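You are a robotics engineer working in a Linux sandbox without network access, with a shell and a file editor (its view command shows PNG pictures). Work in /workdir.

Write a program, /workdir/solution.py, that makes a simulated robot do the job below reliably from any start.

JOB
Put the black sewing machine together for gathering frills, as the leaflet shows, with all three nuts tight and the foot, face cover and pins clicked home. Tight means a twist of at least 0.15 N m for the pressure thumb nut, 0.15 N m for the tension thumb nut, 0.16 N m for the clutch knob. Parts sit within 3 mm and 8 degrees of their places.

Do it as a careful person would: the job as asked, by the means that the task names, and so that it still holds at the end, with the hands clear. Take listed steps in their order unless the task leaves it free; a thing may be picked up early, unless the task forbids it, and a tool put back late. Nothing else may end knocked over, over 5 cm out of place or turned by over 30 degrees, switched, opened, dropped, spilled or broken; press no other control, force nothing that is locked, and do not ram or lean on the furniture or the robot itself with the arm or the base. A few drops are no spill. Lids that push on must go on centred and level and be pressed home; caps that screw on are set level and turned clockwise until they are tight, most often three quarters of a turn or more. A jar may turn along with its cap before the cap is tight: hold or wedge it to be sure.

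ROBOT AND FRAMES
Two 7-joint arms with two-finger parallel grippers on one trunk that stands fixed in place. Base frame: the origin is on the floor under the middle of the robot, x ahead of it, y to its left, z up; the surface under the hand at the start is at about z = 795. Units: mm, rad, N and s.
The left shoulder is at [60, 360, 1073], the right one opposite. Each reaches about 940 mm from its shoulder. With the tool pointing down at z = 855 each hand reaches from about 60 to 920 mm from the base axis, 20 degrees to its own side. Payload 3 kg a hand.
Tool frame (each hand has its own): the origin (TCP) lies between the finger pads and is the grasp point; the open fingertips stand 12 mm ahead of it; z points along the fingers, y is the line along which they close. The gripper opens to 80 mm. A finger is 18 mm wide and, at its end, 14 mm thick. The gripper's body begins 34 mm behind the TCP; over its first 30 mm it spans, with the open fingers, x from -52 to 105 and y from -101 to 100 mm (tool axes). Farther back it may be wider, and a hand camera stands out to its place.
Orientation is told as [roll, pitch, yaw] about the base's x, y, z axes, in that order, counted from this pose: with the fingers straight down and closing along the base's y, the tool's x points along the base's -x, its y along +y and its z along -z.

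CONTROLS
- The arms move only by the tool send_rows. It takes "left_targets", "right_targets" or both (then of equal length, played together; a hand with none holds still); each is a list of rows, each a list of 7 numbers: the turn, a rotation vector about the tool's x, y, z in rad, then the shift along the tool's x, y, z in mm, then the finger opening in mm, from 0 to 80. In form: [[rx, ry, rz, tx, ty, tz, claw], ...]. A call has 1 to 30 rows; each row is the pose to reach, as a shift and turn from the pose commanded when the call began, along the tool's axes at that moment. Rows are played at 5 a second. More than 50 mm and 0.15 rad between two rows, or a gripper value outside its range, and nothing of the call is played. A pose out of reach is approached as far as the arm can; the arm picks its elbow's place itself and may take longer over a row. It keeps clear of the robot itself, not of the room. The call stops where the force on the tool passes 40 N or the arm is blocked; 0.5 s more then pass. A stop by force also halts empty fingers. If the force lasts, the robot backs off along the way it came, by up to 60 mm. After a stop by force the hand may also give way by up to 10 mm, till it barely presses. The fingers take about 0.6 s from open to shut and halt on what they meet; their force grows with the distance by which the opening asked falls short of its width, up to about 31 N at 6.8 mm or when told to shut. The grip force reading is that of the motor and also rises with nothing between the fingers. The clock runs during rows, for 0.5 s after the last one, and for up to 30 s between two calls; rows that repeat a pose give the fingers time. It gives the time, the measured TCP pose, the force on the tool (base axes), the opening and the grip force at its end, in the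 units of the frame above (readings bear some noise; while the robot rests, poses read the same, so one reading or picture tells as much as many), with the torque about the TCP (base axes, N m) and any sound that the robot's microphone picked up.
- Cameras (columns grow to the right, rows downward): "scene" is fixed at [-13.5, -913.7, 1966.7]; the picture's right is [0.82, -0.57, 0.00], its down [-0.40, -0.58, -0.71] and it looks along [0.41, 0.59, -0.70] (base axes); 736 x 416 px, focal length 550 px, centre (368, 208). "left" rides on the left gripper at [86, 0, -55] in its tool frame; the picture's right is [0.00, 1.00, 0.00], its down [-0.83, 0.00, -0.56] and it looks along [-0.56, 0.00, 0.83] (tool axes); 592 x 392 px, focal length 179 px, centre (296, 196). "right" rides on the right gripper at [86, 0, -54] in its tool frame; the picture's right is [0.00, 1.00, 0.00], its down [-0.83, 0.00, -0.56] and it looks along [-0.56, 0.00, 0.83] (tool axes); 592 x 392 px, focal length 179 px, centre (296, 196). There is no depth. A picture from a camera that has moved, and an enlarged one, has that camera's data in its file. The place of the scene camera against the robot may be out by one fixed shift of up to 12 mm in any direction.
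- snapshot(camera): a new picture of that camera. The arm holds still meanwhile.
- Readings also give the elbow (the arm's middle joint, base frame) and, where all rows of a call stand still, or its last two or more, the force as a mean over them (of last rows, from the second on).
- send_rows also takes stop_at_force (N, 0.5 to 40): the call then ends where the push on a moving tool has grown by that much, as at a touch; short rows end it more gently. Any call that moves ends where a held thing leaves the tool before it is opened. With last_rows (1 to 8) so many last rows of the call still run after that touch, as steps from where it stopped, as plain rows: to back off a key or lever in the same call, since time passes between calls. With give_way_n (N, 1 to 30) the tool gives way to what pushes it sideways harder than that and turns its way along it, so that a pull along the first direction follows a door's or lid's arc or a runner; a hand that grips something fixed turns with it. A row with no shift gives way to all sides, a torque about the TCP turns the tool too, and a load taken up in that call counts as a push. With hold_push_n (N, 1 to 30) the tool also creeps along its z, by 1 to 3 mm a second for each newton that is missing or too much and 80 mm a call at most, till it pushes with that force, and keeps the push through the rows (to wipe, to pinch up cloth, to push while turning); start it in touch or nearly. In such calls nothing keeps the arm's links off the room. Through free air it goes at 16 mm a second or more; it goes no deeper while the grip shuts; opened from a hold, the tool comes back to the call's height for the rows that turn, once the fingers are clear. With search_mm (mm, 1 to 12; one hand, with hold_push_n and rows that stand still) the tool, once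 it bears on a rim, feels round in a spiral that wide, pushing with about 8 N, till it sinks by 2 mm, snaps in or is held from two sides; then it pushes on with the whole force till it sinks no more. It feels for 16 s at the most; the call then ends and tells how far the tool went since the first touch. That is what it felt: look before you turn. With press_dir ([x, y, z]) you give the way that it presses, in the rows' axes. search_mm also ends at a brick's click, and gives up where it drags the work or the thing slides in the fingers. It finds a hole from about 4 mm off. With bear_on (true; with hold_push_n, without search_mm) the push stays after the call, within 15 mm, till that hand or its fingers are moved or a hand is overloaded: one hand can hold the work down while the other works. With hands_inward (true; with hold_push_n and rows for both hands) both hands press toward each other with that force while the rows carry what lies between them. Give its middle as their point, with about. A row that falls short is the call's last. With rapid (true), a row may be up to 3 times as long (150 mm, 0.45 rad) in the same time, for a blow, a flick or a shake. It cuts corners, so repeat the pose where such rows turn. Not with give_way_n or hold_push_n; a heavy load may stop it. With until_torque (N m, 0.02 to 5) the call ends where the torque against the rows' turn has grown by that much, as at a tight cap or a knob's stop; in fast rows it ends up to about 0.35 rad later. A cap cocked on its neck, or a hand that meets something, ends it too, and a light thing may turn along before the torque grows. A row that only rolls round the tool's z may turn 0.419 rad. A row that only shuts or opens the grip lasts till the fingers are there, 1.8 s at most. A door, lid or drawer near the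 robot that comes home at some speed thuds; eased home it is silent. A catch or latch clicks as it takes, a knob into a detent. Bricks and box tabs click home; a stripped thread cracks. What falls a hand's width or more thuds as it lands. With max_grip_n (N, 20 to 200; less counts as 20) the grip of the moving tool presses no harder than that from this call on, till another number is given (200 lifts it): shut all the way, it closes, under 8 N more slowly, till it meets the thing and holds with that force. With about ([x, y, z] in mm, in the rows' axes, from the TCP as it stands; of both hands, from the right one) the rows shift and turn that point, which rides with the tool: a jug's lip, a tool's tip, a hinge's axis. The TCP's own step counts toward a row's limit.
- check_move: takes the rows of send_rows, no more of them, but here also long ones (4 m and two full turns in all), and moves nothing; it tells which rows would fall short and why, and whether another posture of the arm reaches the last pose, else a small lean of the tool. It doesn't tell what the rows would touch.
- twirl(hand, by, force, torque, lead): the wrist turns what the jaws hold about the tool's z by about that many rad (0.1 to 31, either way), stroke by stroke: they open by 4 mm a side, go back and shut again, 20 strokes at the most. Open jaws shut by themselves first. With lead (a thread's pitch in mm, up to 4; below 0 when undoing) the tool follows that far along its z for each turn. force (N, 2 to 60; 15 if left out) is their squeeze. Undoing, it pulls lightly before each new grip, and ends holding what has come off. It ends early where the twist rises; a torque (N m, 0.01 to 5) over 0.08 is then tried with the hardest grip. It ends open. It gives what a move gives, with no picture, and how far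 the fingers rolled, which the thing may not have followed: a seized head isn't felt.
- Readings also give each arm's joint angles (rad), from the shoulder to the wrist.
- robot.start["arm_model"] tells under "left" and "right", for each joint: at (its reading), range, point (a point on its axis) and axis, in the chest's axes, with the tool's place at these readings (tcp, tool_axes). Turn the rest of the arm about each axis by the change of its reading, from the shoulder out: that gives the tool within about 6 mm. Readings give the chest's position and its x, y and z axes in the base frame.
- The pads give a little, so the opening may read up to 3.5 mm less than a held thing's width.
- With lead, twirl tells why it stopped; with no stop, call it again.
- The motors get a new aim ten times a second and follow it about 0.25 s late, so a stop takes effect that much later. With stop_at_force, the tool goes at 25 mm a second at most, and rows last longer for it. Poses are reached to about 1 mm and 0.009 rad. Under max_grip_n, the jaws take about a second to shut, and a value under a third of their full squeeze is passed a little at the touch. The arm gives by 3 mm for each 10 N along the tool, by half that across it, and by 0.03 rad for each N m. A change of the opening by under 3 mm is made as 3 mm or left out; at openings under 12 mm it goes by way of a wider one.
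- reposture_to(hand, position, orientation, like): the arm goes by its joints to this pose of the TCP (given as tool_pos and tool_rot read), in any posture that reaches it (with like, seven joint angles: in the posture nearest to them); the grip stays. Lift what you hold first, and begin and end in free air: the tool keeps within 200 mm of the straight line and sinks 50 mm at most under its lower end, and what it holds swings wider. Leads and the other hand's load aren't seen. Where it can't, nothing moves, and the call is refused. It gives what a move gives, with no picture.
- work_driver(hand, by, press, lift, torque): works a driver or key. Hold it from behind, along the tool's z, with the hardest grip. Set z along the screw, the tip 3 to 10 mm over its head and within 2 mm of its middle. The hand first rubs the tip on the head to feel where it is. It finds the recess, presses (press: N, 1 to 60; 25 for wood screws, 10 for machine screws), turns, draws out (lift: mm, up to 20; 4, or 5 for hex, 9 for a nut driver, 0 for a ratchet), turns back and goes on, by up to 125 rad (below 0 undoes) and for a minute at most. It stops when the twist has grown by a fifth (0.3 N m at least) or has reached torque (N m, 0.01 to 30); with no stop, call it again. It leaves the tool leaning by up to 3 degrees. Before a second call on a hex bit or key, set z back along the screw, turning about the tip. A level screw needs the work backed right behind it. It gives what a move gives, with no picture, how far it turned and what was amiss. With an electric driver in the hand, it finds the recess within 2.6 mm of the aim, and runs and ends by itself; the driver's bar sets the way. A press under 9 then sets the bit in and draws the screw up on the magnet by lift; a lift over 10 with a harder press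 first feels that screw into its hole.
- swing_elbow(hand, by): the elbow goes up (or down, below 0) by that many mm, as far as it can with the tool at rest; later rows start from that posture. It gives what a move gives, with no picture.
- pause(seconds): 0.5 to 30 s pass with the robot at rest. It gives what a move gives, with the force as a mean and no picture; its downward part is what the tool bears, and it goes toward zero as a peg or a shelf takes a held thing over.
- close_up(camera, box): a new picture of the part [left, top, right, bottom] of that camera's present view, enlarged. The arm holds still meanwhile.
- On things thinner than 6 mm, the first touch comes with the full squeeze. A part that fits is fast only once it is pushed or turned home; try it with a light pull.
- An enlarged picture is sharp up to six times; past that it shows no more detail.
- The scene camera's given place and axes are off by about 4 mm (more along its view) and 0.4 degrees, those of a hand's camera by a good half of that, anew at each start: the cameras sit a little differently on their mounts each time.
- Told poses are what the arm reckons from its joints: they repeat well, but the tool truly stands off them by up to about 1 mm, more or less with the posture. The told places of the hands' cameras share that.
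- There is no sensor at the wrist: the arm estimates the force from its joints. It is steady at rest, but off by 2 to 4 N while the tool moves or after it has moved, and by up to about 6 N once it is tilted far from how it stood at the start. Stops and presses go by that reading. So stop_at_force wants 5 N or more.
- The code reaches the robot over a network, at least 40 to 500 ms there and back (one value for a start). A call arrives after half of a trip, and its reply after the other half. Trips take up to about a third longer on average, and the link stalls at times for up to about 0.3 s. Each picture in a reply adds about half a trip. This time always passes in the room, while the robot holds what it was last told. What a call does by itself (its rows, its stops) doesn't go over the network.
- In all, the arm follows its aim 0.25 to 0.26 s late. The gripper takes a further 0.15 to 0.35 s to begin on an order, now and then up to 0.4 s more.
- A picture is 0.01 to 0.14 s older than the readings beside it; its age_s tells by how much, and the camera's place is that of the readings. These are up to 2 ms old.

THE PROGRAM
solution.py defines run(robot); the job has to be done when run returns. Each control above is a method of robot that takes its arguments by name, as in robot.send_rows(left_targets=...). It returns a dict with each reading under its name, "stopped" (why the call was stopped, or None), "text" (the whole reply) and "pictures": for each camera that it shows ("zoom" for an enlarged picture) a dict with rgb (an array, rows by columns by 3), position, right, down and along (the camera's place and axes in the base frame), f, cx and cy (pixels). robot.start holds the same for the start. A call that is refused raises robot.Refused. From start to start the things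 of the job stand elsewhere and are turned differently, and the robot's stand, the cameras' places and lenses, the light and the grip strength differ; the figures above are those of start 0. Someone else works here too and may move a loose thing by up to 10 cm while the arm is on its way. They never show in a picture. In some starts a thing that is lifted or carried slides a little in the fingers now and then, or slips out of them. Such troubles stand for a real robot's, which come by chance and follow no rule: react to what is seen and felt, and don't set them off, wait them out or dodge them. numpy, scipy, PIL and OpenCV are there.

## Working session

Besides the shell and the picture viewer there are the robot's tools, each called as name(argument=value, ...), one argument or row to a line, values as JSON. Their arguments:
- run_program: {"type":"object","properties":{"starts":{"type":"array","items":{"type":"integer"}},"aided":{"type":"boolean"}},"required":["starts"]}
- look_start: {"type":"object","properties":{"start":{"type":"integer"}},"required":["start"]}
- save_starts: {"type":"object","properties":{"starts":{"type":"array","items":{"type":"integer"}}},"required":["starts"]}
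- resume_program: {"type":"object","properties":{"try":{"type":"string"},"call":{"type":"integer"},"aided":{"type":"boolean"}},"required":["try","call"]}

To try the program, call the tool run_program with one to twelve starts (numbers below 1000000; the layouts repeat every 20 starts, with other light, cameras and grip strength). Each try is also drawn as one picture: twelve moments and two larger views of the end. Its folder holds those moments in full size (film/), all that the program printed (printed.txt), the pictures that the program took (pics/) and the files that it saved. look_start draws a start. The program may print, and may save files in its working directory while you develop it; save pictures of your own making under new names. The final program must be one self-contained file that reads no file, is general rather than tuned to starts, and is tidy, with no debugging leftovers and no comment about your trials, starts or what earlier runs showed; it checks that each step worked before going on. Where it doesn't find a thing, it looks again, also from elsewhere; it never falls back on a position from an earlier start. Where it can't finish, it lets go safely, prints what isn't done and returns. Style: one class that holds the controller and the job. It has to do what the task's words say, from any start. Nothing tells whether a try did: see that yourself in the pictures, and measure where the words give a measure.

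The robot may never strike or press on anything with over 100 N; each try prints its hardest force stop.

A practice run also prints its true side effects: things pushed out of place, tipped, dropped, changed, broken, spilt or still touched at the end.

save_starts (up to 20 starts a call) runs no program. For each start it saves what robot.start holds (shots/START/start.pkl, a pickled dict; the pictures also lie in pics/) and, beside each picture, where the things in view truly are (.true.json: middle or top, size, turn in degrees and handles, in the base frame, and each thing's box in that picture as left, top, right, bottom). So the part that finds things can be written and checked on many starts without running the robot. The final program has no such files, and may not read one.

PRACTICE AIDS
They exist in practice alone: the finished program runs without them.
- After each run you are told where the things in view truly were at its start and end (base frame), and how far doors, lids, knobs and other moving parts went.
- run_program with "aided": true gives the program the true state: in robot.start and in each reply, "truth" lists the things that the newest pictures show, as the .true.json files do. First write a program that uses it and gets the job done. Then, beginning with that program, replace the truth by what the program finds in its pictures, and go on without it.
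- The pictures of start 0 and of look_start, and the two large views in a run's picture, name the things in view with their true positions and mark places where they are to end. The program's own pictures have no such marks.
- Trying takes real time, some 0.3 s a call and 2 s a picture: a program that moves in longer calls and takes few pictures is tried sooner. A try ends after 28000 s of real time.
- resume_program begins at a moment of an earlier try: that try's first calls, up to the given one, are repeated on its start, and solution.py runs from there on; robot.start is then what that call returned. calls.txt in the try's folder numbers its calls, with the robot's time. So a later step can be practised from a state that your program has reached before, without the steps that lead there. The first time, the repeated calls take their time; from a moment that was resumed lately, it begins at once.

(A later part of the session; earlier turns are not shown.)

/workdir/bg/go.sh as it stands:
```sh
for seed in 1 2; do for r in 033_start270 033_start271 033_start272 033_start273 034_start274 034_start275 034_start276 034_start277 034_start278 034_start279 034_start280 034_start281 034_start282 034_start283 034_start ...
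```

run_program(
  starts=[286,288,290,294,297,299,287,289,291,292,302,303],
)

```text
start 286: the program ran to its end; ended at 1918 s after 845 calls; force stops 0; side effects: none; picture: runs/035_start286/film.png
truly, at the start (base frame, mm): bobbin case middle [479.0, 269.0, 745.0], turned -168.0 degrees; wound bobbin middle [314.0, 139.0, 746.0], turned -87.0 degrees; bobbin cover plate middle [364.0, 469.0, 747.0], turned -169.0 degrees; long spring middle [399.0, 103.0, 749.0], turned -152.0 degrees; tension disc middle [695.0, 385.0, 758.0], turned -108.0 degrees; tension disc middle [678.0, 333.0, 758.0], turned -108.0 degrees; short spring middle [392.0, -113.0, 746.0], turned -163.0 degrees; spoked hand wheel middle [495.0, -460.0, 754.0], turned 80.0 degrees; clutch washer middle [662.0, 280.0, 758.0], turned -108.0 degrees; spool felt middle [752.0, 367.0, 758.0], turned -108.0 degrees; cotton reel middle [654.0, -417.0, 761.0], turned -32.0 degrees; spool felt middle [736.0, 314.0, 758.0], turned -108.0 degrees; cotton reel middle [462.0, -268.0, 761.0], turned -54.0 degrees; gathering foot middle [398.0, 218.0, 756.0], turned -114.0 degrees; face cover middle [499.0, 393.0, 751.0], turned 84.0 degrees; pressure thumb nut middle [402.0, -30.0, 748.0], turned 113.0 degrees
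truly, at the end (base frame, mm): bobbin case middle [541.0, 159.0, 783.0], turned 115.0 degrees; wound bobbin middle [541.0, 158.0, 788.0], turned 61.0 degrees; bobbin cover plate middle [541.0, 158.0, 803.0], turned -90.0 degrees; long spring middle [540.0, 94.0, 1013.0], turned -152.0 degrees; tension disc middle [507.0, 93.0, 917.0], turned -90.0 degrees; tension disc middle [503.0, 93.0, 917.0], turned -90.0 degrees; short spring middle [495.0, 93.0, 917.0], turned 90.0 degrees; spoked hand wheel middle [540.0, -179.0, 945.0], turned 0.0 degrees; clutch washer middle [540.0, -195.0, 945.0], turned 180.0 degrees; spool felt middle [539.0, 4.0, 997.0], turned 162.0 degrees; cotton reel middle [540.0, 4.0, 1020.0], turned -32.0 degrees; spool felt middle [540.0, -63.0, 997.0], turned -166.0 degrees; cotton reel middle [540.0, -63.0, 1020.0], turned -85.0 degrees; gathering foot middle [532.0, 99.0, 819.0], turned -90.0 degrees; face cover middle [540.0, 124.0, 933.0], turned 179.0 degrees; pressure thumb nut middle [540.0, 95.0, 1031.0], turned -78.0 degrees
short_spring - it slipped out of the fingers
reel 1 - this is the lighter reel
The machine is put together.

start 288: the program ran to its end; ended at 2246 s after 1075 calls; force stops 1, the hardest at 42 N; side effects: none; picture: runs/035_start288/film.png
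truly, at the start (base frame, mm): bobbin case middle [288.0, 748.0, 745.0], turned -75.0 degrees; wound bobbin middle [382.0, 844.0, 746.0], turned 137.0 degrees; bobbin cover plate middle [333.0, 658.0, 747.0], turned -93.0 degrees; long spring middle [268.0, 578.0, 749.0], turned -116.0 degrees; tension disc middle [626.0, 669.0, 758.0], turned -75.0 degrees; tension disc middle [640.0, 616.0, 758.0], turned -75.0 degrees; short spring middle [298.0, 176.0, 746.0], turned 17.0 degrees; spoked hand wheel middle [372.0, -8.0, 754.0], turned -24.0 degrees; clutch washer middle [654.0, 563.0, 758.0], turned -75.0 degrees; spool felt middle [684.0, 684.0, 758.0], turned -75.0 degrees; cotton reel middle [552.0, 25.0, 761.0], turned 17.0 degrees; spool felt middle [698.0, 631.0, 758.0], turned -75.0 degrees; cotton reel middle [482.0, 127.0, 761.0], turned -124.0 degrees; gathering foot middle [317.0, 554.0, 756.0], turned -116.0 degrees; face cover middle [429.0, 763.0, 751.0], turned -5.0 degrees; pressure thumb nut middle [565.0, 200.0, 748.0], turned 80.0 degrees
truly, at the end (base frame, mm): bobbin case middle [490.0, 559.0, 783.0], turned -180.0 degrees; wound bobbin middle [491.0, 558.0, 788.0], turned 145.0 degrees; bobbin cover plate middle [490.0, 558.0, 803.0], turned -90.0 degrees; long spring middle [490.0, 496.0, 1014.0], turned -177.0 degrees; tension disc middle [453.0, 493.0, 917.0], turned -90.0 degrees; short spring middle [445.0, 493.0, 917.0], turned -90.0 degrees; spoked hand wheel middle [372.0, -8.0, 754.0], turned -24.0 degrees; clutch washer middle [654.0, 563.0, 758.0], turned -75.0 degrees; spool felt middle [684.0, 684.0, 758.0], turned -75.0 degrees; cotton reel middle [552.0, 25.0, 761.0], turned 17.0 degrees; spool felt middle [698.0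, 631.0, 758.0], turned -75.0 degrees; cotton reel middle [482.0, 127.0, 761.0], turned -124.0 degrees; gathering foot middle [483.0, 499.0, 819.0], turned -90.0 degrees; face cover middle [490.0, 524.0, 933.0], turned -179.0 degrees; pressure thumb nut middle [503.0, 159.0, 748.0], turned 92.0 degrees; tension thumb nut middle [433.0, 493.0, 918.0], turned -90.0 degrees
knob - the left hand fell short
bobbin - it slipped out of the fingers
bobbin - it is not where it seemed to lie
bobbin - it is not where it seemed to lie
bobbin - it is not where it seemed to lie
bobbin - it is not where it seemed to lie
disc 1 - it slipped out of the fingers
disc 1 - the left arm was stopped on its way
pressure_nut - it is not where it was
pressure_nut - it is not where it was
pressure_nut - it is not where it was
pressure_nut - it is not where it was
pressure_nut - it is not where it was
pressure_nut - it is not where it was
pressure_nut - it is not where it was
pressure_nut - it is not where it seemed to lie
pressure_nut - it is not where it seemed to lie
pressure_nut - no arm can take it to its seat
pressure_nut - it is not where it seemed to lie
pressure_nut - the fingers did not get it
Giving up: the pressure_nut was not found
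Not done: pressure_nut, wheel, washer, knob, pin 1, pin 2, felt 1, felt 2, reel 1, reel 2

start 290: the program ran to its end; ended at 2120 s after 916 calls; force stops 1, the hardest at 40 N; side effects: none; picture: runs/035_start290/film.png
truly, at the start (base frame, mm): bobbin case middle [647.0, 354.0, 745.0], turned -4.0 degrees; wound bobbin middle [602.0, 198.0, 746.0], turned 117.0 degrees; bobbin cover plate middle [356.0, 542.0, 747.0], turned 132.0 degrees; long spring middle [354.0, -208.0, 749.0], turned 138.0 degrees; tension disc middle [452.0, 446.0, 758.0], turned -82.0 degrees; tension disc middle [460.0, 391.0, 758.0], turned -82.0 degrees; short spring middle [273.0, 58.0, 746.0], turned 99.0 degrees; spoked hand wheel middle [284.0, -339.0, 754.0], turned -158.0 degrees; clutch washer middle [467.0, 337.0, 758.0], turned -82.0 degrees; spool felt middle [512.0, 454.0, 758.0], turned -82.0 degrees; cotton reel middle [455.0, -287.0, 761.0], turned 163.0 degrees; spool felt middle [519.0, 399.0, 758.0], turned -82.0 degrees; cotton reel middle [526.0, -223.0, 761.0], turned -37.0 degrees; gathering foot middle [233.0, 129.0, 756.0], turned -126.0 degrees; face cover middle [284.0, 412.0, 751.0], turned 148.0 degrees; pressure thumb nut middle [253.0, 9.0, 748.0], turned -176.0 degrees
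truly, at the end (base frame, mm): bobbin case middle [440.0, 210.0, 783.0], turned -35.0 degrees; wound bobbin middle [441.0, 209.0, 788.0], turned -170.0 degrees; bobbin cover plate middle [440.0, 209.0, 803.0], turned 90.0 degrees; long spring middle [441.0, 145.0, 1013.0], turned -71.0 degrees; tension disc middle [403.0, 143.0, 917.0], turned 90.0 degrees; tension disc middle [407.0, 143.0, 917.0], turned 90.0 degrees; short spring middle [395.0, 143.0, 917.0], turned 90.0 degrees; spoked hand wheel middle [440.0, -129.0, 945.0], turned 179.0 degrees; clutch washer middle [440.0, -145.0, 945.0], turned 0.0 degrees; spool felt middle [440.0, -13.0, 997.0], turned 67.0 degrees; cotton reel middle [439.0, 54.0, 1020.0], turned -18.0 degrees; spool felt middle [440.0, 54.0, 997.0], turned 38.0 degrees; cotton reel middle [439.0, -12.0, 1020.0], turned 52.0 degrees; gathering foot middle [432.0, 149.0, 819.0], turned -90.0 degrees; face cover middle [440.0, 174.0, 933.0], turned -180.0 degrees; pressure thumb nut middle [440.0, 145.0, 1031.0], turned 166.0 degrees
plate - it is not where it was
knob - it does not go in
The machine is put together.

start 294: the program ran to its end; ended at 9400 s after 1388 calls; force stops 0; side effects: none; picture: runs/035_start294/film.png
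truly, at the start (base frame, mm): bobbin case middle [405.0, 260.0, 745.0], turned -63.0 degrees; wound bobbin middle [449.0, 431.0, 746.0], turned 90.0 degrees; bobbin cover plate middle [292.0, 271.0, 747.0], turned -93.0 degrees; long spring middle [626.0, -88.0, 749.0], turned 162.0 degrees; tension disc middle [526.0, 433.0, 758.0], turned -88.0 degrees; tension disc middle [528.0, 378.0, 758.0], turned -88.0 degrees; short spring middle [344.0, 70.0, 746.0], turned 64.0 degrees; spoked hand wheel middle [348.0, -418.0, 754.0], turned -99.0 degrees; clutch washer middle [530.0, 323.0, 758.0], turned -88.0 degrees; spool felt middle [586.0, 435.0, 758.0], turned -88.0 degrees; cotton reel middle [664.0, -163.0, 761.0], turned 56.0 degrees; spool felt middle [588.0, 380.0, 758.0], turned -88.0 degrees; cotton reel middle [546.0, -487.0, 761.0], turned -9.0 degrees; gathering foot middle [349.0, 130.0, 756.0], turned -82.0 degrees; face cover middle [322.0, 387.0, 751.0], turned -142.0 degrees; pressure thumb nut middle [688.0, 14.0, 748.0], turned -167.0 degrees
truly, at the end (base frame, mm): bobbin case middle [490.0, 159.0, 783.0], turned -93.0 degrees; wound bobbin middle [490.0, 159.0, 788.0], turned 35.0 degrees; bobbin cover plate middle [491.0, 159.0, 803.0], turned -90.0 degrees; long spring middle [490.0, 95.0, 1014.0], turned -99.0 degrees; tension disc middle [453.0, 93.0, 917.0], turned 90.0 degrees; tension disc middle [457.0, 93.0, 917.0], turned 90.0 degrees; short spring middle [445.0, 93.0, 917.0], turned -90.0 degrees; spoked hand wheel middle [348.0, -418.0, 754.0], turned -99.0 degrees; clutch washer middle [530.0, 323.0, 758.0], turned -88.0 degrees; spool felt middle [586.0, 435.0, 758.0], turned -88.0 degrees; cotton reel middle [664.0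, -163.0, 761.0], turned 56.0 degrees; spool felt middle [588.0, 380.0, 758.0], turned -88.0 degrees; cotton reel middle [546.0, -487.0, 761.0], turned -9.0 degrees; gathering foot middle [482.0, 99.0, 819.0], turned -90.0 degrees; face cover middle [490.0, 124.0, 933.0], turned -180.0 degrees; pressure thumb nut middle [290.0, -39.0, 748.0], turned -60.0 degrees
plate - it slipped out of the fingers
foot - the fingers did not get it
short_spring - it slipped out of the fingers
pressure_nut - it slipped out of the fingers
pressure_nut - it slipped out of the fingers
pressure_nut - it does not get tight
pressure_nut - it does not get tight
pressure_nut - it does not get tight
pressure_nut - it does not get tight
pressure_nut - it does not get tight
pressure_nut - it does not get tight
pressure_nut - it does not get tight
pressure_nut - it does not get tight
pressure_nut - it does not get tight
pressure_nut - it slipped out of the fingers
pressure_nut - it does not get tight
pressure_nut - it slipped out of the fingers
pressure_nut - it does not get tight
pressure_nut - it does not get tight
pressure_nut - it slipped out of the fingers
pressure_nut - it does not get tight
pressure_nut - it does not get tight
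pressure_nut - it does not get tight
pressure_nut - it slipped out of the fingers
pressure_nut - it does not get tight
Giving up: the pressure_nut could not be fitted
Not done: pressure_nut, wheel, washer, knob, pin 1, pin 2, felt 1, felt 2, reel 1, reel 2

start 297: the program ran to its end; ended at 2295 s after 951 calls; force stops 0; side effects: none; picture: runs/035_start297/film.png
truly, at the start (base frame, mm): bobbin case middle [546.0, 465.0, 745.0], turned -142.0 degrees; wound bobbin middle [352.0, 375.0, 746.0], turned -99.0 degrees; bobbin cover plate middle [400.0, 534.0, 747.0], turned 95.0 degrees; long spring middle [459.0, 266.0, 749.0], turned -47.0 degrees; tension disc middle [710.0, 498.0, 758.0], turned -70.0 degrees; tension disc middle [729.0, 446.0, 758.0], turned -70.0 degrees; short spring middle [390.0, 356.0, 746.0], turned -116.0 degrees; spoked hand wheel middle [454.0, -192.0, 754.0], turned 129.0 degrees; clutch washer middle [748.0, 394.0, 758.0], turned -70.0 degrees; spool felt middle [767.0, 518.0, 758.0], turned -70.0 degrees; cotton reel middle [634.0, -214.0, 761.0], turned -172.0 degrees; spool felt middle [785.0, 467.0, 758.0], turned -70.0 degrees; cotton reel middle [709.0, -78.0, 761.0], turned 134.0 degrees; gathering foot middle [384.0, 232.0, 756.0], turned -60.0 degrees; face cover middle [518.0, 632.0, 751.0], turned 42.0 degrees; pressure thumb nut middle [436.0, 217.0, 748.0], turned -143.0 degrees
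truly, at the end (base frame, mm): bobbin case middle [590.0, 359.0, 783.0], turned -168.0 degrees; wound bobbin middle [590.0, 359.0, 788.0], turned 22.0 degrees; bobbin cover plate middle [591.0, 358.0, 803.0], turned 90.0 degrees; long spring middle [589.0, 296.0, 1013.0], turned -46.0 degrees; tension disc middle [553.0, 293.0, 917.0], turned -90.0 degrees; tension disc middle [557.0, 293.0, 917.0], turned 90.0 degrees; spoked hand wheel middle [590.0, 21.0, 946.0], turned -180.0 degrees; clutch washer middle [590.0, 5.0, 945.0], turned 180.0 degrees; spool felt middle [766.0, 518.0, 758.0], turned -70.0 degrees; cotton reel middle [634.0, -214.0, 761.0], turned -172.0 degrees; spool felt middle [784.0, 464.0, 761.0], turned -69.0 degrees; cotton reel middle [709.0, -78.0, 761.0], turned 134.0 degrees; gathering foot middle [582.0, 299.0, 819.0], turned -90.0 degrees; face cover middle [590.0, 324.0, 933.0], turned 0.0 degrees; pressure thumb nut middle [590.0, 295.0, 1031.0], turned -162.0 degrees; tension thumb nut middle [533.0, 293.0, 918.0], turned -90.0 degrees
long_spring - it is not quite where it seemed to be
long_spring - it has been moved
long_spring - it is not quite where it seemed to be
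long_spring - it has been moved
felt 1 - it slipped out of the fingers
felt 1 - it is not where it was
felt 1 - it is not where it was
felt 1 - it is not where it was
felt 1 - it is not where it was
felt 1 - it is not where it was
felt 1 - it is not where it was
Giving up: the felt 1 was not found
Not done: felt 1, felt 2, reel 1, reel 2

start 299: the program ran to its end; ended at 2068 s after 848 calls; force stops 0; side effects: none; picture: runs/035_start299/film.png
truly, at the start (base frame, mm): bobbin case middle [884.0, 402.0, 745.0], turned -133.0 degrees; wound bobbin middle [585.0, 420.0, 746.0], turned -82.0 degrees; bobbin cover plate middle [451.0, 290.0, 747.0], turned -99.0 degrees; long spring middle [506.0, 398.0, 749.0], turned 155.0 degrees; tension disc middle [658.0, 477.0, 758.0], turned -83.0 degrees; tension disc middle [665.0, 422.0, 758.0], turned -83.0 degrees; short spring middle [480.0, 177.0, 746.0], turned 169.0 degrees; spoked hand wheel middle [561.0, -293.0, 754.0], turned 142.0 degrees; clutch washer middle [672.0, 368.0, 758.0], turned -83.0 degrees; spool felt middle [717.0, 485.0, 758.0], turned -83.0 degrees; cotton reel middle [836.0, 21.0, 761.0], turned -34.0 degrees; spool felt middle [724.0, 430.0, 758.0], turned -83.0 degrees; cotton reel middle [502.0, -84.0, 761.0], turned 19.0 degrees; gathering foot middle [430.0, 112.0, 756.0], turned -57.0 degrees; face cover middle [479.0, 509.0, 751.0], turned -93.0 degrees; pressure thumb nut middle [804.0, -172.0, 748.0], turned -126.0 degrees
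truly, at the end (base frame, mm): bobbin case middle [640.0, 209.0, 783.0], turned 47.0 degrees; wound bobbin middle [640.0, 208.0, 788.0], turned 144.0 degrees; bobbin cover plate middle [641.0, 209.0, 803.0], turned -90.0 degrees; long spring middle [640.0, 144.0, 1013.0], turned -55.0 degrees; tension disc middle [603.0, 143.0, 917.0], turned -90.0 degrees; tension disc middle [607.0, 143.0, 917.0], turned -90.0 degrees; short spring middle [595.0, 143.0, 917.0], turned -90.0 degrees; spoked hand wheel middle [640.0, -129.0, 946.0], turned 0.0 degrees; clutch washer middle [640.0, -145.0, 945.0], turned 180.0 degrees; spool felt middle [641.0, -13.0, 997.0], turned -118.0 degrees; cotton reel middle [641.0, 53.0, 1020.0], turned -73.0 degrees; spool felt middle [640.0, 54.0, 997.0], turned -172.0 degrees; cotton reel middle [640.0, -13.0, 1020.0], turned 19.0 degrees; gathering foot middle [632.0, 149.0, 819.0], turned -90.0 degrees; face cover middle [640.0, 174.0, 933.0], turned -179.0 degrees; pressure thumb nut middle [640.0, 145.0, 1031.0], turned 66.0 degrees
reel 2 - it is not where it was
reel 1 - this is the lighter reel
reel 1 - it slipped out of the fingers
The machine is put together.

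start 287: the program ran to its end; ended at 1782 s after 900 calls; force stops 1, the hardest at 40 N; side effects: none; picture: runs/035_start287/film.png
truly, at the start (base frame, mm): bobbin case middle [463.0, 203.0, 745.0], turned 49.0 degrees; wound bobbin middle [743.0, 189.0, 746.0], turned 135.0 degrees; bobbin cover plate middle [364.0, 153.0, 747.0], turned -109.0 degrees; long spring middle [381.0, -128.0, 749.0], turned 36.0 degrees; tension disc middle [570.0, 258.0, 758.0], turned -98.0 degrees; tension disc middle [562.0, 203.0, 758.0], turned -98.0 degrees; short spring middle [323.0, 20.0, 746.0], turned 164.0 degrees; spoked hand wheel middle [406.0, -522.0, 754.0], turned -173.0 degrees; clutch washer middle [554.0, 149.0, 758.0], turned -98.0 degrees; spool felt middle [629.0, 249.0, 758.0], turned -98.0 degrees; cotton reel middle [592.0, -392.0, 761.0], turned 32.0 degrees; spool felt middle [621.0, 195.0, 758.0], turned -98.0 degrees; cotton reel middle [769.0, -203.0, 761.0], turned 30.0 degrees; gathering foot middle [369.0, 72.0, 756.0], turned -76.0 degrees; face cover middle [473.0, 382.0, 751.0], turned -80.0 degrees; pressure thumb nut middle [395.0, -74.0, 748.0], turned -31.0 degrees
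truly, at the end (base frame, mm): 
long_spring - dropped
knob - dropped
foot - dropped
washer - dropped
bobbin - dropped
case - dropped
short_spring - dropped
short_spring - it is not where it was
short_spring - it is not where it was
short_spring - it is not where it was
short_spring - it is not where it was
pressure_nut - dropped
pressure_nut - it is not where it was
wheel - dropped

start 289: the program ran to its end; ended at 1982 s after 1133 calls; force stops 2, the hardest at 40 N; side effects: none; picture: runs/035_start289/film.png
truly, at the start (base frame, mm): bobbin case middle [376.0, 264.0, 745.0], turned -99.0 degrees; wound bobbin middle [728.0, 71.0, 746.0], turned 159.0 degrees; bobbin cover plate middle [236.0, 24.0, 747.0], turned -53.0 degrees; long spring middle [309.0, -224.0, 749.0], turned 147.0 degrees; tension disc middle [525.0, 393.0, 758.0], turned -102.0 degrees; tension disc middle [514.0, 340.0, 758.0], turned -102.0 degrees; short spring middle [304.0, 110.0, 746.0], turned -13.0 degrees; spoked hand wheel middle [350.0, -505.0, 754.0], turned -163.0 degrees; clutch washer middle [502.0, 286.0, 758.0], turned -102.0 degrees; spool felt middle [584.0, 381.0, 758.0], turned -102.0 degrees; cotton reel middle [344.0, -304.0, 761.0], turned 128.0 degrees; spool felt middle [572.0, 327.0, 758.0], turned -102.0 degrees; cotton reel middle [487.0, -319.0, 761.0], turned 170.0 degrees; gathering foot middle [261.0, 153.0, 756.0], turned -114.0 degrees; face cover middle [365.0, 490.0, 751.0], turned -168.0 degrees; pressure thumb nut middle [250.0, -59.0, 748.0], turned 129.0 degrees
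truly, at the end (base frame, mm): 
wheel - dropped
bobbin - dropped
bobbin - it slipped out of the fingers
short_spring - dropped
short_spring - it slipped out of the fingers
felt 1 - dropped
disc 1 - dropped
reel 1 - dropped
washer - dropped
long_spring - it has been moved
long_spring - the left hand met something
long_spring - dropped
long_spring - it is not where it seemed to lie
long_spring - it has been moved
long_spring - it has been moved
long_spring - it is not quite where it seemed to be
long_spring - it has been moved
long_spring - it has been moved
long_spring - it is not quite where it seemed to be
long_spring - it has been moved
long_spring - it has been moved
long_spring - it is not quite where it seemed to be
long_spring - it has been moved
long_spring - it has been moved
long_spring - it is not quite where it seemed to be
long_spring - it has been moved
foot - dropped
foot - it is not where it was
case - it slipped out of the fingers
case - dropped
pin 2 - dropped
pin 2 - the right hand met something

start 291: the program crashed; ended at 488 s after 279 calls; force stops 0; side effects: sm disc1 is still touched; picture: runs/035_start291/film.png
truly, at the start (base frame, mm): bobbin case middle [331.0, 327.0, 745.0], turned 118.0 degrees; wound bobbin middle [484.0, 628.0, 746.0], turned 82.0 degrees; bobbin cover plate middle [383.0, 484.0, 747.0], turned -36.0 degrees; long spring middle [324.0, 26.0, 749.0], turned -17.0 degrees; tension disc middle [634.0, 638.0, 758.0], turned -96.0 degrees; tension disc middle [629.0, 583.0, 758.0], turned -96.0 degrees; short spring middle [465.0, 538.0, 746.0], turned -75.0 degrees; spoked hand wheel middle [473.0, -133.0, 754.0], turned -15.0 degrees; clutch washer middle [623.0, 528.0, 758.0],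 turned -96.0 degrees; spool felt middle [694.0, 632.0, 758.0], turned -96.0 degrees; cotton reel middle [605.0, -148.0, 761.0], turned 1.0 degrees; spool felt middle [689.0, 577.0, 758.0], turned -96.0 degrees; cotton reel middle [534.0, 9.0, 761.0], turned 108.0 degrees; gathering foot middle [389.0, 332.0, 756.0], turned -87.0 degrees; face cover middle [464.0, 712.0, 751.0], turned -6.0 degrees; pressure thumb nut middle [432.0, 621.0, 748.0], turned 163.0 degrees
truly, at the end (base frame, mm): bobbin case middle [331.0, 327.0, 745.0], turned 118.0 degrees; wound bobbin middle [484.0, 628.0, 746.0], turned 82.0 degrees; bobbin cover plate middle [383.0, 484.0, 747.0], turned -36.0 degrees; long spring middle [324.0, 26.0, 749.0], turned -17.0 degrees; tension disc middle [634.0, 638.0, 758.0], turned -96.0 degrees; tension disc middle [365.0, 110.0, 819.0], turned -31.0 degrees; spoked hand wheel middle [473.0, -133.0, 754.0], turned -15.0 degrees; clutch washer middle [624.0, 528.0, 758.0], turned -96.0 degrees; spool felt middle [694.0, 632.0, 758.0], turned -96.0 degrees; cotton reel middle [605.0, -148.0, 761.0], turned 1.0 degrees; spool felt middle [689.0, 577.0, 758.0], turned -96.0 degrees; cotton reel middle [415.0, 10.0, 761.0], turned -22.0 degrees; gathering foot middle [389.0, 332.0, 756.0], turned -87.0 degrees; face cover middle [464.0, 712.0, 751.0], turned -6.0 degrees; pressure thumb nut middle [541.0, 347.0, 1040.0], turned 166.0 degrees; tension thumb nut middle [309.0, -31.0, 746.0], turned 155.0 degrees
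reel 1 - dropped
pressure_nut - dropped
Traceback (most recent call last):
  File "solution.py", line 2129, in logged
    try: action(*a)
         ~~~~~~^^^^
  File "solution.py", line 2126, in advance
    s.doing=name; return super().advance(name)
                         ~~~~~~~~~~~~~~~^^^^^^
  File "solution.py", line 1978, in advance
    self.take_on(name)
    ~~~~~~~~~~~~^^^^^^
  File "solution.py", line 1991, in take_on
    self.fit(hand, self.approach(hand, name, hold))
                   ~~~~~~~~~~~~~^^^^^^^^^^^^^^^^^^
  File "solution.py", line 2200, in approach
    L=np.r_[0,np.cumsum([np.abs(b-a).max() for a,b in zip(path,path[1:])])]; u=s.rng.uniform(0.25,1.0)*L[-1]
                                                               ~~~~^^^^
TypeError: 'NoneType' object is not subscriptable
Traceback (most recent call last):
  File "solution.py", line 2231, in run
    if not J.ok or J.held: J.attempt(J.advance,name)
                           ~~~~~~~~~^^^^^^^^^^^^^^^^
  File "solution.py", line 2134, in attempt
    return super().attempt(logged,*a)
           ~~~~~~~~~~~~~~~^^^^^^^^^^^
  File "solution.py", line 2018, in attempt
    action(*arguments)
    ~~~~~~^^^^^^^^^^^^
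  File "solution.py", line 2129, in logged
    try: action(*a)
         ~~~~~~^^^^
  File "solution.py", line 2126, in advance
    s.doing=name; return super().advance(name)
                         ~~~~~~~~~~~~~~~^^^^^^
  File "solution.py", line 1978, in advance
    self.take_on(name)
    ~~~~~~~~~~~~^^^^^^
  File "solution.py", line 1991, in take_on
    self.fit(hand, self.approach(hand, name, hold))
                   ~~~~~~~~~~~~~^^^^^^^^^^^^^^^^^^
  File "solution.py", line 2200, in approach
    L=np.r_[0,np.cumsum([np.abs(b-a).max() for a,b in zip(path,path[1:])])]; u=s.rng.uniform(0.25,1.0)*L[-1]
                                                               ~~~~^^^^
TypeError: 'NoneType' object is not subscriptable

start 292: the program ran to its end; ended at 1893 s after 954 calls; force stops 0; side effects: none; picture: runs/035_start292/film.png
truly, at the start (base frame, mm): bobbin case middle [363.0, 361.0, 745.0], turned -100.0 degrees; wound bobbin middle [459.0, 365.0, 746.0], turned -156.0 degrees; bobbin cover plate middle [247.0, 242.0, 747.0], turned -84.0 degrees; long spring middle [595.0, -68.0, 749.0], turned -14.0 degrees; tension disc middle [554.0, 251.0, 758.0], turned -68.0 degrees; tension disc middle [575.0, 200.0, 758.0], turned -68.0 degrees; short spring middle [461.0, -277.0, 746.0], turned 126.0 degrees; spoked hand wheel middle [278.0, -383.0, 754.0], turned 57.0 degrees; clutch washer middle [595.0, 148.0, 758.0], turned -68.0 degrees; spool felt middle [610.0, 273.0, 758.0], turned -68.0 degrees; cotton reel middle [403.0, -256.0, 761.0], turned -91.0 degrees; spool felt middle [630.0, 222.0, 758.0], turned -68.0 degrees; cotton reel middle [430.0, -463.0, 761.0], turned 115.0 degrees; gathering foot middle [250.0, 42.0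, 756.0], turned -112.0 degrees; face cover middle [362.0, 224.0, 751.0], turned 9.0 degrees; pressure thumb nut middle [414.0, -304.0, 748.0], turned -114.0 degrees
truly, at the end (base frame, mm): bobbin case middle [291.0, -315.0, 745.0], turned 155.0 degrees; wound bobbin middle [459.0, 365.0, 746.0], turned -156.0 degrees; bobbin cover plate middle [247.0, 242.0, 747.0], turned -84.0 degrees; long spring middle [596.0, -64.0, 749.0], turned -14.0 degrees; tension disc middle [554.0, 251.0, 758.0], turned -69.0 degrees; tension disc middle [365.0, 335.0, 742.0], turned 179.0 degrees; short spring middle [266.0, -64.0, 746.0], turned 133.0 degrees; spoked hand wheel middle [316.0, -589.0, 754.0], turned -109.0 degrees; clutch washer middle [609.0, -269.0, 756.0], turned -175.0 degrees; spool felt middle [610.0, 273.0, 758.0], turned -69.0 degrees; cotton reel middle [590.0, -20.0, 755.0], turned -72.0 degrees; spool felt middle [665.0, 36.0, 742.0], turned 30.0 degrees; cotton reel middle [430.0, -463.0, 761.0], turned 115.0 degrees; gathering foot middle [356.0, 91.0, 816.0], turned -90.0 degrees; face cover middle [362.0, 224.0, 751.0], turned 9.0 degrees; pressure thumb nut middle [390.0, -365.0, 748.0], turned 2.0 degrees
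short_spring - dropped
reel 1 - dropped
reel 1 - it slipped out of the fingers
reel 1 - it slipped out of the fingers
felt 1 - it slipped out of the fingers
felt 1 - dropped
felt 1 - it is not where it was
felt 1 - it is not where it was
pin 2 - dropped
wheel - dropped
washer - dropped
foot - dropped
case - dropped
disc 1 - dropped
pressure_nut - it has been moved
pressure_nut - dropped

start 302: the program ran to its end; ended at 1953 s after 1062 calls; force stops 1, the hardest at 40 N; side effects: none; picture: runs/035_start302/film.png
truly, at the start (base frame, mm): bobbin case middle [389.0, 562.0, 745.0], turned 135.0 degrees; wound bobbin middle [449.0, 673.0, 746.0], turned -177.0 degrees; bobbin cover plate middle [367.0, 436.0, 747.0], turned -67.0 degrees; long spring middle [492.0, -101.0, 749.0], turned 47.0 degrees; tension disc middle [625.0, 559.0, 758.0], turned -57.0 degrees; tension disc middle [655.0, 513.0, 758.0], turned -57.0 degrees; short spring middle [437.0, -98.0, 746.0], turned -66.0 degrees; spoked hand wheel middle [580.0, -342.0, 754.0], turned 145.0 degrees; clutch washer middle [685.0, 467.0, 758.0], turned -57.0 degrees; spool felt middle [675.0, 592.0, 758.0], turned -57.0 degrees; cotton reel middle [345.0, 24.0, 761.0], turned 85.0 degrees; spool felt middle [705.0, 545.0, 758.0], turned -57.0 degrees; cotton reel middle [663.0, -85.0, 761.0], turned 96.0 degrees; gathering foot middle [363.0, 367.0, 756.0], turned -86.0 degrees; face cover middle [473.0, 497.0, 751.0], turned -77.0 degrees; pressure thumb nut middle [299.0, 311.0, 748.0], turned 10.0 degrees
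truly, at the end (base frame, mm): bobbin case middle [406.0, 300.0, 745.0], turned 55.0 degrees; wound bobbin middle [449.0, 673.0, 746.0], turned -177.0 degrees; bobbin cover plate middle [367.0, 436.0, 747.0], turned -67.0 degrees; long spring middle [414.0, -131.0, 749.0], turned 30.0 degrees; tension disc middle [625.0, 559.0, 758.0], turned -57.0 degrees; tension disc middle [655.0, 513.0, 758.0], turned -57.0 degrees; short spring middle [340.0, 118.0, 746.0], turned 76.0 degrees; spoked hand wheel middle [580.0, -342.0, 754.0], turned 145.0 degrees; clutch washer middle [340.0, -81.0, 742.0], turned 31.0 degrees; spool felt middle [675.0, 591.0, 758.0], turned -57.0 degrees; cotton reel middle [340.0, 19.0, 761.0], turned 127.0 degrees; spool felt middle [339.0, -330.0, 742.0], turned 5.0 degrees; cotton reel middle [662.0, -85.0, 761.0], turned 96.0 degrees; gathering foot middle [456.0, 195.0, 816.0], turned -89.0 degrees; face cover middle [473.0, 497.0, 751.0], turned -77.0 degrees; pressure thumb nut middle [299.0, 311.0, 748.0], turned 10.0 degrees
washer - dropped
pin 2 - dropped
pin 2 - it did not click home
pin 2 - it did not click home
pin 2 - it slipped out of the fingers
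pin 2 - it did not click home
pin 2 - it slipped out of the fingers
pin 2 - it did not click home
pin 1 - dropped
pin 1 - the fingers did not get it
pin 1 - it did not click home
pin 1 - it is not where it was
short_spring - dropped
tension_nut - dropped
long_spring - dropped
foot - dropped
reel 1 - dropped
felt 1 - dropped
case - dropped
case - it is not where it was
case - it slipped out of the fingers

start 303: the program ran to its end; ended at 1774 s after 827 calls; force stops 0; side effects: sm foot on the floor; picture: runs/035_start303/film.png
truly, at the start (base frame, mm): bobbin case middle [640.0, 398.0, 745.0], turned 59.0 degrees; wound bobbin middle [789.0, 7.0, 746.0], turned 90.0 degrees; bobbin cover plate middle [491.0, 225.0, 747.0], turned 97.0 degrees; long spring middle [446.0, -93.0, 749.0], turned -61.0 degrees; tension disc middle [758.0, 330.0, 758.0], turned -106.0 degrees; tension disc middle [743.0, 277.0, 758.0], turned -106.0 degrees; short spring middle [520.0, -325.0, 746.0], turned 92.0 degrees; spoked hand wheel middle [514.0, -523.0, 754.0], turned -104.0 degrees; clutch washer middle [727.0, 224.0, 758.0], turned -106.0 degrees; spool felt middle [816.0, 313.0, 758.0], turned -106.0 degrees; cotton reel middle [826.0, -105.0, 761.0], turned -154.0 degrees; spool felt middle [800.0, 260.0, 758.0], turned -106.0 degrees; cotton reel middle [666.0, -501.0, 761.0], turned -28.0 degrees; gathering foot middle [461.0, 41.0, 756.0], turned -118.0 degrees; face cover middle [562.0, 398.0, 751.0], turned 81.0 degrees; pressure thumb nut middle [463.0, 150.0, 748.0], turned 141.0 degrees
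truly, at the end (base frame, mm): bobbin case middle [438.0, 360.0, 745.0], turned 168.0 degrees; wound bobbin middle [489.0, -90.0, 746.0], turned -171.0 degrees; bobbin cover plate middle [491.0, 225.0, 747.0], turned 97.0 degrees; long spring middle [440.0, -115.0, 749.0], turned -59.0 degrees; tension disc middle [758.0, 330.0, 758.0], turned -106.0 degrees; tension disc middle [465.0, 110.0, 742.0], turned 59.0 degrees; short spring middle [615.0, 211.0, 746.0], turned -90.0 degrees; spoked hand wheel middle [518.0, -615.0, 754.0], turned 107.0 degrees; clutch washer middle [727.0, 224.0, 758.0], turned -106.0 degrees; spool felt middle [816.0, 313.0, 758.0], turned -106.0 degrees; cotton reel middle [826.0, -105.0, 761.0], turned -154.0 degrees; spool felt middle [800.0, 260.0, 758.0], turned -106.0 degrees; cotton reel middle [790.0, -232.0, 755.0], turned -73.0 degrees; gathering foot middle [295.0, 177.0, 8.0], turned 46.0 degrees; face cover middle [562.0, 398.0, 751.0], turned 81.0 degrees; pressure thumb nut middle [441.0, -215.0, 748.0], turned -15.0 degrees
long_spring - dropped
pressure_nut - dropped
pin 2 - dropped
wheel - dropped
disc 1 - dropped
short_spring - dropped
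case - dropped
case - it slipped out of the fingers
bobbin - it is not where it was
bobbin - it slipped out of the fingers
bobbin - dropped
foot - dropped
foot - it has been moved
reel 1 - dropped
reel 1 - it is not where it seemed to lie
reel 1 - it is not where it seemed to lie
```

```bash
cd /workdir; pkill -f smoke2; pkill -f go.sh; grep -v "^==" bg/out.txt | cut -c1-110 | sort | uniq -c | sort -rn | head -20; grep -n -A60 "pick long_spring" runs/035_start288/trace.txt | cut -c1-220 | head -50
```

```text
     54 drag cover
     32 The machine is put together.
     13 drag foot
      3 drag plate
      2 !! ('wheel',) the right hand fell short
      1 drag knob
      1 99.26281690597534
      1 93.70239615440369
      1 90.87845587730408
      1 90.54247498512268
      1 76.87641835212708
      1 74.24366068840027
      1 71.82751989364624
      1 70.01268029212952
      1 68.65179681777954
      1 68.56963539123535
      1 67.59197211265564
      1 66.48868465423584
      1 59.9077365398407
      1 584.031192779541
54:#645 1336s pick long_spring l lean0 [-221.9, 157.2, -60.3] [0.91 0.8 0d] [0.67 0.8 38d] o 12.6
55-#659 1361s    fit long_spring l stop(1.2 -0.3 1.5|1 -1 2) free(1.0 -0.2 55.8|1 -1 1)
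56-#667 1374s pick pressure_nut l lean15 [74.8, -220.9, -60.3] [0.58 0.5 37d] o 37.7
57-#667 1374s !! advance pressure_nut RuntimeError it is not where it was
58-#667 1374s >> search pressure_nut [74.5, -221.2, -60.3]
59-#677 1389s >> found pressure_nut [13.5, -262.4, -60.3] 0.78 
60-#685 1410s pick pressure_nut l lean15 [13.5, -262.4, -60.3] [0.46 0.8 37d] o 37.7
61-#685 1410s !! advance pressure_nut RuntimeError it is not where it was
62-#685 1410s >> search pressure_nut [74.5, -221.2, -60.3]
63-#694 1426s >> found pressure_nut [13.7, -262.5, -60.3] 0.75 
64-#703 1449s pick pressure_nut l lean15 [13.7, -262.5, -60.3] [0.47 1.0 37d] o 37.7
65-#703 1449s !! advance pressure_nut RuntimeError it is not where it was
66-#703 1449s >> search pressure_nut [74.5, -221.2, -60.3]
67-#713 1465s >> found pressure_nut [13.8, -262.2, -60.3] 0.75 
68-#722 1487s pick pressure_nut l lean15 [13.8, -262.2, -60.3] [0.48 0.9 37d] o 37.7
69-#722 1487s !! advance pressure_nut RuntimeError it is not where it was
70-#722 1487s >> search pressure_nut [74.5, -221.2, -60.3]
71-#732 1503s >> found pressure_nut [13.8, -262.2, -60.3] 0.83 
72-#742 1529s pick pressure_nut l lean15 [13.8, -262.2, -60.3] [0.44 1.2 37d] o 37.7
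73-#742 1529s !! advance pressure_nut RuntimeError it is not where it was
74-#742 1529s >> search pressure_nut [74.5, -221.2, -60.3]
75-#752 1546s >> found pressure_nut [13.6, -262.4, -60.3] 0.76 
76-#761 1569s pick pressure_nut l lean15 [13.6, -262.4, -60.3] [0.42 0.9 37d] o 37.7
77-#761 1569s !! advance pressure_nut RuntimeError it is not where it was
78-#761 1569s >> search pressure_nut [74.5, -221.2, -60.3]
79-#771 1583s >> found pressure_nut [13.4, -262.3, -60.3] 0.81 
80-#779 1603s pick pressure_nut l lean15 [13.4, -262.3, -60.3] [0.46 0.5 37d] o 37.7
81-#779 1603s !! advance pressure_nut RuntimeError it is not where it was
82-#779 1603s >> search pressure_nut [74.5, -221.2, -60.3]
83-#792 1625s >> found lying pressure_nut [1.9, -315.9, -60.3] 0.64 
84-#797 1639s !! advance pressure_nut RuntimeError it is not where it seemed to lie
85-#797 1639s >> search pressure_nut [74.5, -221.2, -60.3]
86-#809 1658s >> found lying pressure_nut [3.1, -315.9, -60.3] 0.63 
87-#814 1672s !! advance pressure_nut RuntimeError it is not where it seemed to lie
88-#814 1672s >> search pressure_nut [74.5, -221.2, -60.3]
89-#841 1731s >> found lying pressure_nut [7.2, -4.8, 0.0] 0.44 
90-#841 1731s !! advance pressure_nut RuntimeError no arm can take it to its seat
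91-#841 1731s >> search pressure_nut [74.5, -221.2, -60.3]
92-#871 1799s >> found lying pressure_nut [-219.7, 158.4, -60.3] 0.57 
93-#873 1806s !! advance pressure_nut RuntimeError it is not where it seemed to lie
94-#873 1806s >> search pressure_nut [74.5, -221.2, -60.3]
95-#903 1867s >> found lying pressure_nut [103.5, 175.9, 0.0] 0.34 
96-#911 1888s pick pressure_nut l lean20 [103.5, 175.9, 0.0] o 38.1
97-#911 1888s !! advance pressure_nut RuntimeError the fingers did not get it
98-#911 1888s >> search pressure_nut [74.5, -221.2, -60.3]
99-#1072 2238s !! advance pressure_nut Hopeless the pressure_nut was not found
100-#1074 2246s >> end 10 wall 3032 cpu 503
```

```bash
cd /workdir; grep -A45 "pick long_spring" runs/035_start294/trace.txt | cut -c1-330 | head -42; echo; grep -A25 "pick felt 1" runs/035_start297/trace.txt | cut -c1-200 | head -30; grep -h ">> end" runs/035*/trace.txt
```

```text
#495 965s pick long_spring r lean15 [134.8, -110.0, -60.3] [0.61 0.6 26d] [0.52 0.4 50d] o 12.8
#514 1003s    put long_spring [-199.6, -34.7, -60.3] [0.80 0.2 9d]
#531 1030s pick long_spring l lean0 [-199.6, -34.7, -60.3] [0.89 0.4 0d] [0.53 0.2 38d] o 13.3
#539 1046s    fit long_spring l stop(-0.1 -0.4 1.5|-2 2 0) free(0.3 0.3 56.8|1 0 -2)
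#555 1077s pick pressure_nut r lean15 [198.2, -7.3, -60.3] [0.86 1.7 0d] [0.64 0.4 28d] o 29.0
#555 1077s !! advance pressure_nut RuntimeError it slipped out of the fingers
#555 1077s >> search pressure_nut [198.4, -7.1, 19.8]
#561 1084s >> found lying pressure_nut [218.6, 25.8, -60.3] 0.73 
#572 1110s pick pressure_nut l lean30 [218.5, 26.3, -60.3] o 23.8
#575 1116s !! advance pressure_nut RuntimeError it slipped out of the fingers
#575 1116s >> search pressure_nut [136.0, 120.2, 37.1]
#579 1118s >> found pressure_nut [180.6, 109.4, -60.3] 0.82 
#592 1145s pick pressure_nut l lean15 [180.6, 109.4, -60.3] [0.86 0.2 0d] [0.70 0.5 27d] o 23.6
#606 1171s    put pressure_nut [-198.6, -59.8, -60.3] [0.95 0.7 0d]
#619 1191s pick pressure_nut l lean0 [-198.6, -59.8, -60.3] [0.97 0.4 0d] [0.81 1.4 39d] o 23.6
#638 1659s    fit pressure_nut l free(-0.7 0.1 4.4|1 -0 0) T12.5(-0.4 -0.1 4.7|-2 2 -2) T12.5(0.0 -0.2 4.7|-1 0 -3) free(0.1 -0.1 2.3|-0 2 -2) T12.5(-0.6 -1.0 1.7|-2 -2 -1) free(-0.2 -0.2 0.6|-1 -3 0) T12.5(-0.2 -0.5 -0.2|-1 0 -3) T12.5(-0.6 -0.4 0.8|1 1 -4) T12.5(-0.7 -0.7 1.0|2 1 1) free(-0.2 0.1 -0.6|1 -0 1) T12.5(-0.4 -0.1 -
#638 1659s !! advance pressure_nut RuntimeError it does not get tight
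#653 1686s    put pressure_nut [-198.2, -60.1, -60.3] [0.96 1.5 0d]
#666 1702s pick pressure_nut l lean0 [-198.2, -60.1, -60.3] [0.96 0.4 0d] [0.74 0.5 39d] o 23.6
#690 2174s    fit pressure_nut l stop(0.1 -0.8 14.3|0 1 -2) S3(0.1 -0.2 0.7|-1 2 0) T12.5(-0.9 -0.7 0.2|-2 -1 0) free(-0.4 0.3 4.9|-1 -0 -0) T12.5(-0.8 -0.7 4.5|-1 2 -1) free(0.1 -0.2 3.5|-0 2 -2) T12.5(-0.9 -1.1 2.0|1 0 -1) free(-0.4 -0.2 1.2|2 0 -1) T12.5(-1.3 -0.4 -0.2|1 2 -2) free(0.1 -0.1 -0.2|0 2 -1) T12.5(-1.3 -0.2 -0.2|2
#690 2174s !! advance pressure_nut RuntimeError it does not get tight
#703 2199s    put pressure_nut [-199.4, -60.7, -60.3] [0.95 1.0 0d]
#716 2214s pick pressure_nut l lean0 [-199.4, -60.7, -60.3] [0.95 0.2 0d] [0.71 0.5 38d] o 23.6
#739 2684s    fit pressure_nut l free(-0.1 -0.6 3.9|-1 0 1) T12.5(-1.2 0.2 2.8|-0 0 -0) free(0.2 0.3 4.8|-1 1 0) T12.5(-1.2 -0.5 4.5|-1 1 -1) free(-0.1 0.2 2.6|-1 1 -0) T12.5(-1.2 -0.5 2.1|1 0 -3) free(-0.6 0.4 1.1|-0 0 -2) T12.5(-0.8 -0.7 0.6|0 -0 -1) free(-0.1 0.3 -0.5|-1 -1 -0) T12.5(-1.3 -0.6 -1.0|0 -0 -1) free(0.2 -0.4 0.0|
#739 2684s !! advance pressure_nut RuntimeError it does not get tight
#752 2709s    put pressure_nut [-199.4, -59.7, -60.3] [0.96 0.6 0d]
#765 2724s pick pressure_nut l lean0 [-199.4, -59.7, -60.3] [0.96 0.3 0d] [0.76 0.1 39d] o 23.6
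#784 3193s    fit pressure_nut l free(-0.2 -0.5 4.2|1 -0 3) T12.5(-0.8 -0.5 4.5|1 1 -2) T12.5(-0.8 -0.8 4.5|-0 2 0) free(0.0 0.1 2.8|-0 -0 -0) T12.5(-0.4 -0.9 2.0|-1 3 -0) free(0.3 0.0 0.9|-1 2 1) T12.5(-1.0 -0.2 1.2|-0 0 -2) free(-1.0 0.1 0.2|-0 0 -0) T12.5(-0.8 -0.3 -0.2|1 2 -1) T12.5(-0.9 -0.6 -0.5|0 2 -1) T12.5(-0.6 -0.3 0.0
#784 3193s !! advance pressure_nut RuntimeError it does not get tight
#798 3220s    put pressure_nut [-198.1, -59.7, -60.3] [0.95 2.1 1d]
#810 3234s pick pressure_nut l lean0 [-198.1, -59.7, -60.3] [0.97 0.9 0d] [0.75 0.7 39d] o 23.6
#830 3702s    fit pressure_nut l free(0.2 0.3 3.4|0 -1 1) T12.5(-1.0 -0.5 1.9|0 -2 0) free(-0.7 0.5 4.6|-1 -1 0) T12.5(-0.7 -0.4 5.5|0 1 -1) free(-0.1 0.3 2.8|-1 3 1) T12.5(0.1 -0.5 2.4|-0 1 -0) free(0.2 0.3 1.3|0 1 0) T12.5(-0.7 0.4 0.9|2 2 -0) free(0.4 -0.3 -0.3|1 2 -0) T12.5(-0.5 -0.5 -0.2|0 0 0) T12.5(-0.0 -0.1 -0.2|-0 1 -2)
#830 3702s !! advance pressure_nut RuntimeError it does not get tight
#843 3730s    put pressure_nut [-198.9, -59.6, -60.3] [0.96 1.1 0d]
#856 3745s pick pressure_nut l lean0 [-198.9, -59.6, -60.3] [0.96 0.3 0d] [0.81 1.1 39d] o 23.6
#877 4215s    fit pressure_nut l stop(0.6 -0.4 14.3|1 2 1) S3(0.2 -0.4 0.7|-1 1 2) T12.5(-0.9 -0.3 0.1|-0 1 -0) free(-0.7 0.2 4.2|1 -0 2) T12.5(-1.1 -0.5 4.3|1 4 -1) free(0.4 0.5 2.8|-1 4 -2) T12.5(-1.0 -0.6 2.7|2 2 -0) free(-0.6 0.4 0.4|-1 1 0) T12.5(-1.0 -0.3 -0.2|2 -0 -0) T12.5(-0.7 -0.5 0.3|-0 1 -1) T12.5(-0.8 0.2 0.6|2 2 1)
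#877 4215s !! advance pressure_nut RuntimeError it does not get tight
#891 4242s    put pressure_nut [-198.6, -60.6, -60.3] [0.96 1.2 0d]
#904 4258s pick pressure_nut l lean0 [-198.6, -60.6, -60.3] [0.96 0.8 0d] [0.76 0.1 39d] o 23.6
#924 4724s    fit pressure_nut l free(-0.3 -0.4 4.1|1 0 1) T12.5(-0.2 -0.3 3.1|0 -0 1) free(-0.2 -0.1 4.5|0 -1 0) T12.5(-0.6 0.2 3.7|1 0 -1) T12.5(-1.4 -0.8 4.5|1 2 0) free(-0.4 -0.5 0.7|-1 1 -0) T12.5(-0.2 -0.7 0.7|-1 1 -1) T12.5(-1.3 -0.7 1.0|1 3 -1) free(0.3 -0.2 -0.6|1 2 0) T12.5(-0.8 0.2 -0.7|2 2 0) T12.5(-1.2 -0.7 -0.4|2 0
#924 4724s !! advance pressure_nut RuntimeError it does not get tight
#937 4749s    put pressure_nut [-198.9, -60.4, -60.3] [0.96 1.5 0d]

#737 1755s pick felt 1 l lean0 [195.6, 246.0, -44.1] [0.84 1.2 0d] [0.87 0.2 38d] o 31.9
#737 1755s !! advance felt 1 RuntimeError it slipped out of the fingers
#737 1755s >> search felt 1 [195.1, 245.9, 36.3]
#743 1768s >> found felt [193.9, 243.6, -44.1] 0.75 
#750 1783s pick felt 1 l lean0 [193.9, 243.6, -44.1] [0.58 1.0 0d] o 41.9
#750 1783s !! advance felt 1 RuntimeError it is not where it was
#750 1783s >> search felt 1 [195.1, 245.9, 36.3]
#757 1799s >> found felt [194.1, 243.5, -44.1] 0.74 
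#764 1813s pick felt 1 l lean0 [194.1, 243.5, -44.1] [0.57 1.2 1d] o 41.9
#764 1813s !! advance felt 1 RuntimeError it is not where it was
#764 1813s >> search felt 1 [195.1, 245.9, 36.3]
#771 1829s >> found felt [194.1, 243.5, -44.1] 0.75 
#778 1843s pick felt 1 l lean0 [194.1, 243.5, -44.1] [0.58 1.0 0d] o 41.9
#778 1843s !! advance felt 1 RuntimeError it is not where it was
#778 1843s >> search felt 1 [195.1, 245.9, 36.3]
#785 1859s >> found felt [194.2, 243.5, -44.1] 0.75 
#792 1873s pick felt 1 l lean0 [194.2, 243.5, -44.1] [0.58 0.9 0d] o 41.9
#792 1873s !! advance felt 1 RuntimeError it is not where it was
#792 1873s >> search felt 1 [195.1, 245.9, 36.3]
#799 1889s >> found felt [194.3, 243.3, -44.1] 0.75 
#806 1904s pick felt 1 l lean0 [194.3, 243.3, -44.1] [0.56 0.8 0d] o 41.9
#806 1904s !! advance felt 1 RuntimeError it is not where it was
#806 1904s >> search felt 1 [195.1, 245.9, 36.3]
#813 1920s >> found felt [194.2, 243.5, -44.1] 0.76 
#820 1934s pick felt 1 l lean0 [194.2, 243.5, -44.1] [0.57 1.0 1d] o 41.9
#820 1934s !! advance felt 1 RuntimeError it is not where it was
#820 1934s >> search felt 1 [195.1, 245.9, 36.3]
#950 2289s !! advance felt 1 Hopeless the felt 1 was not found
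#951 2294s >> end 16 wall 2819 cpu 264
#845 1918s >> end 20 wall 2287 cpu 97
#1074 2246s >> end 10 wall 3032 cpu 503
#916 2120s >> end 20 wall 2710 cpu 147
#1386 9400s >> end 10 wall 12344 cpu 228
#951 2294s >> end 16 wall 2819 cpu 264
#848 2068s >> end 20 wall 2712 cpu 149
```

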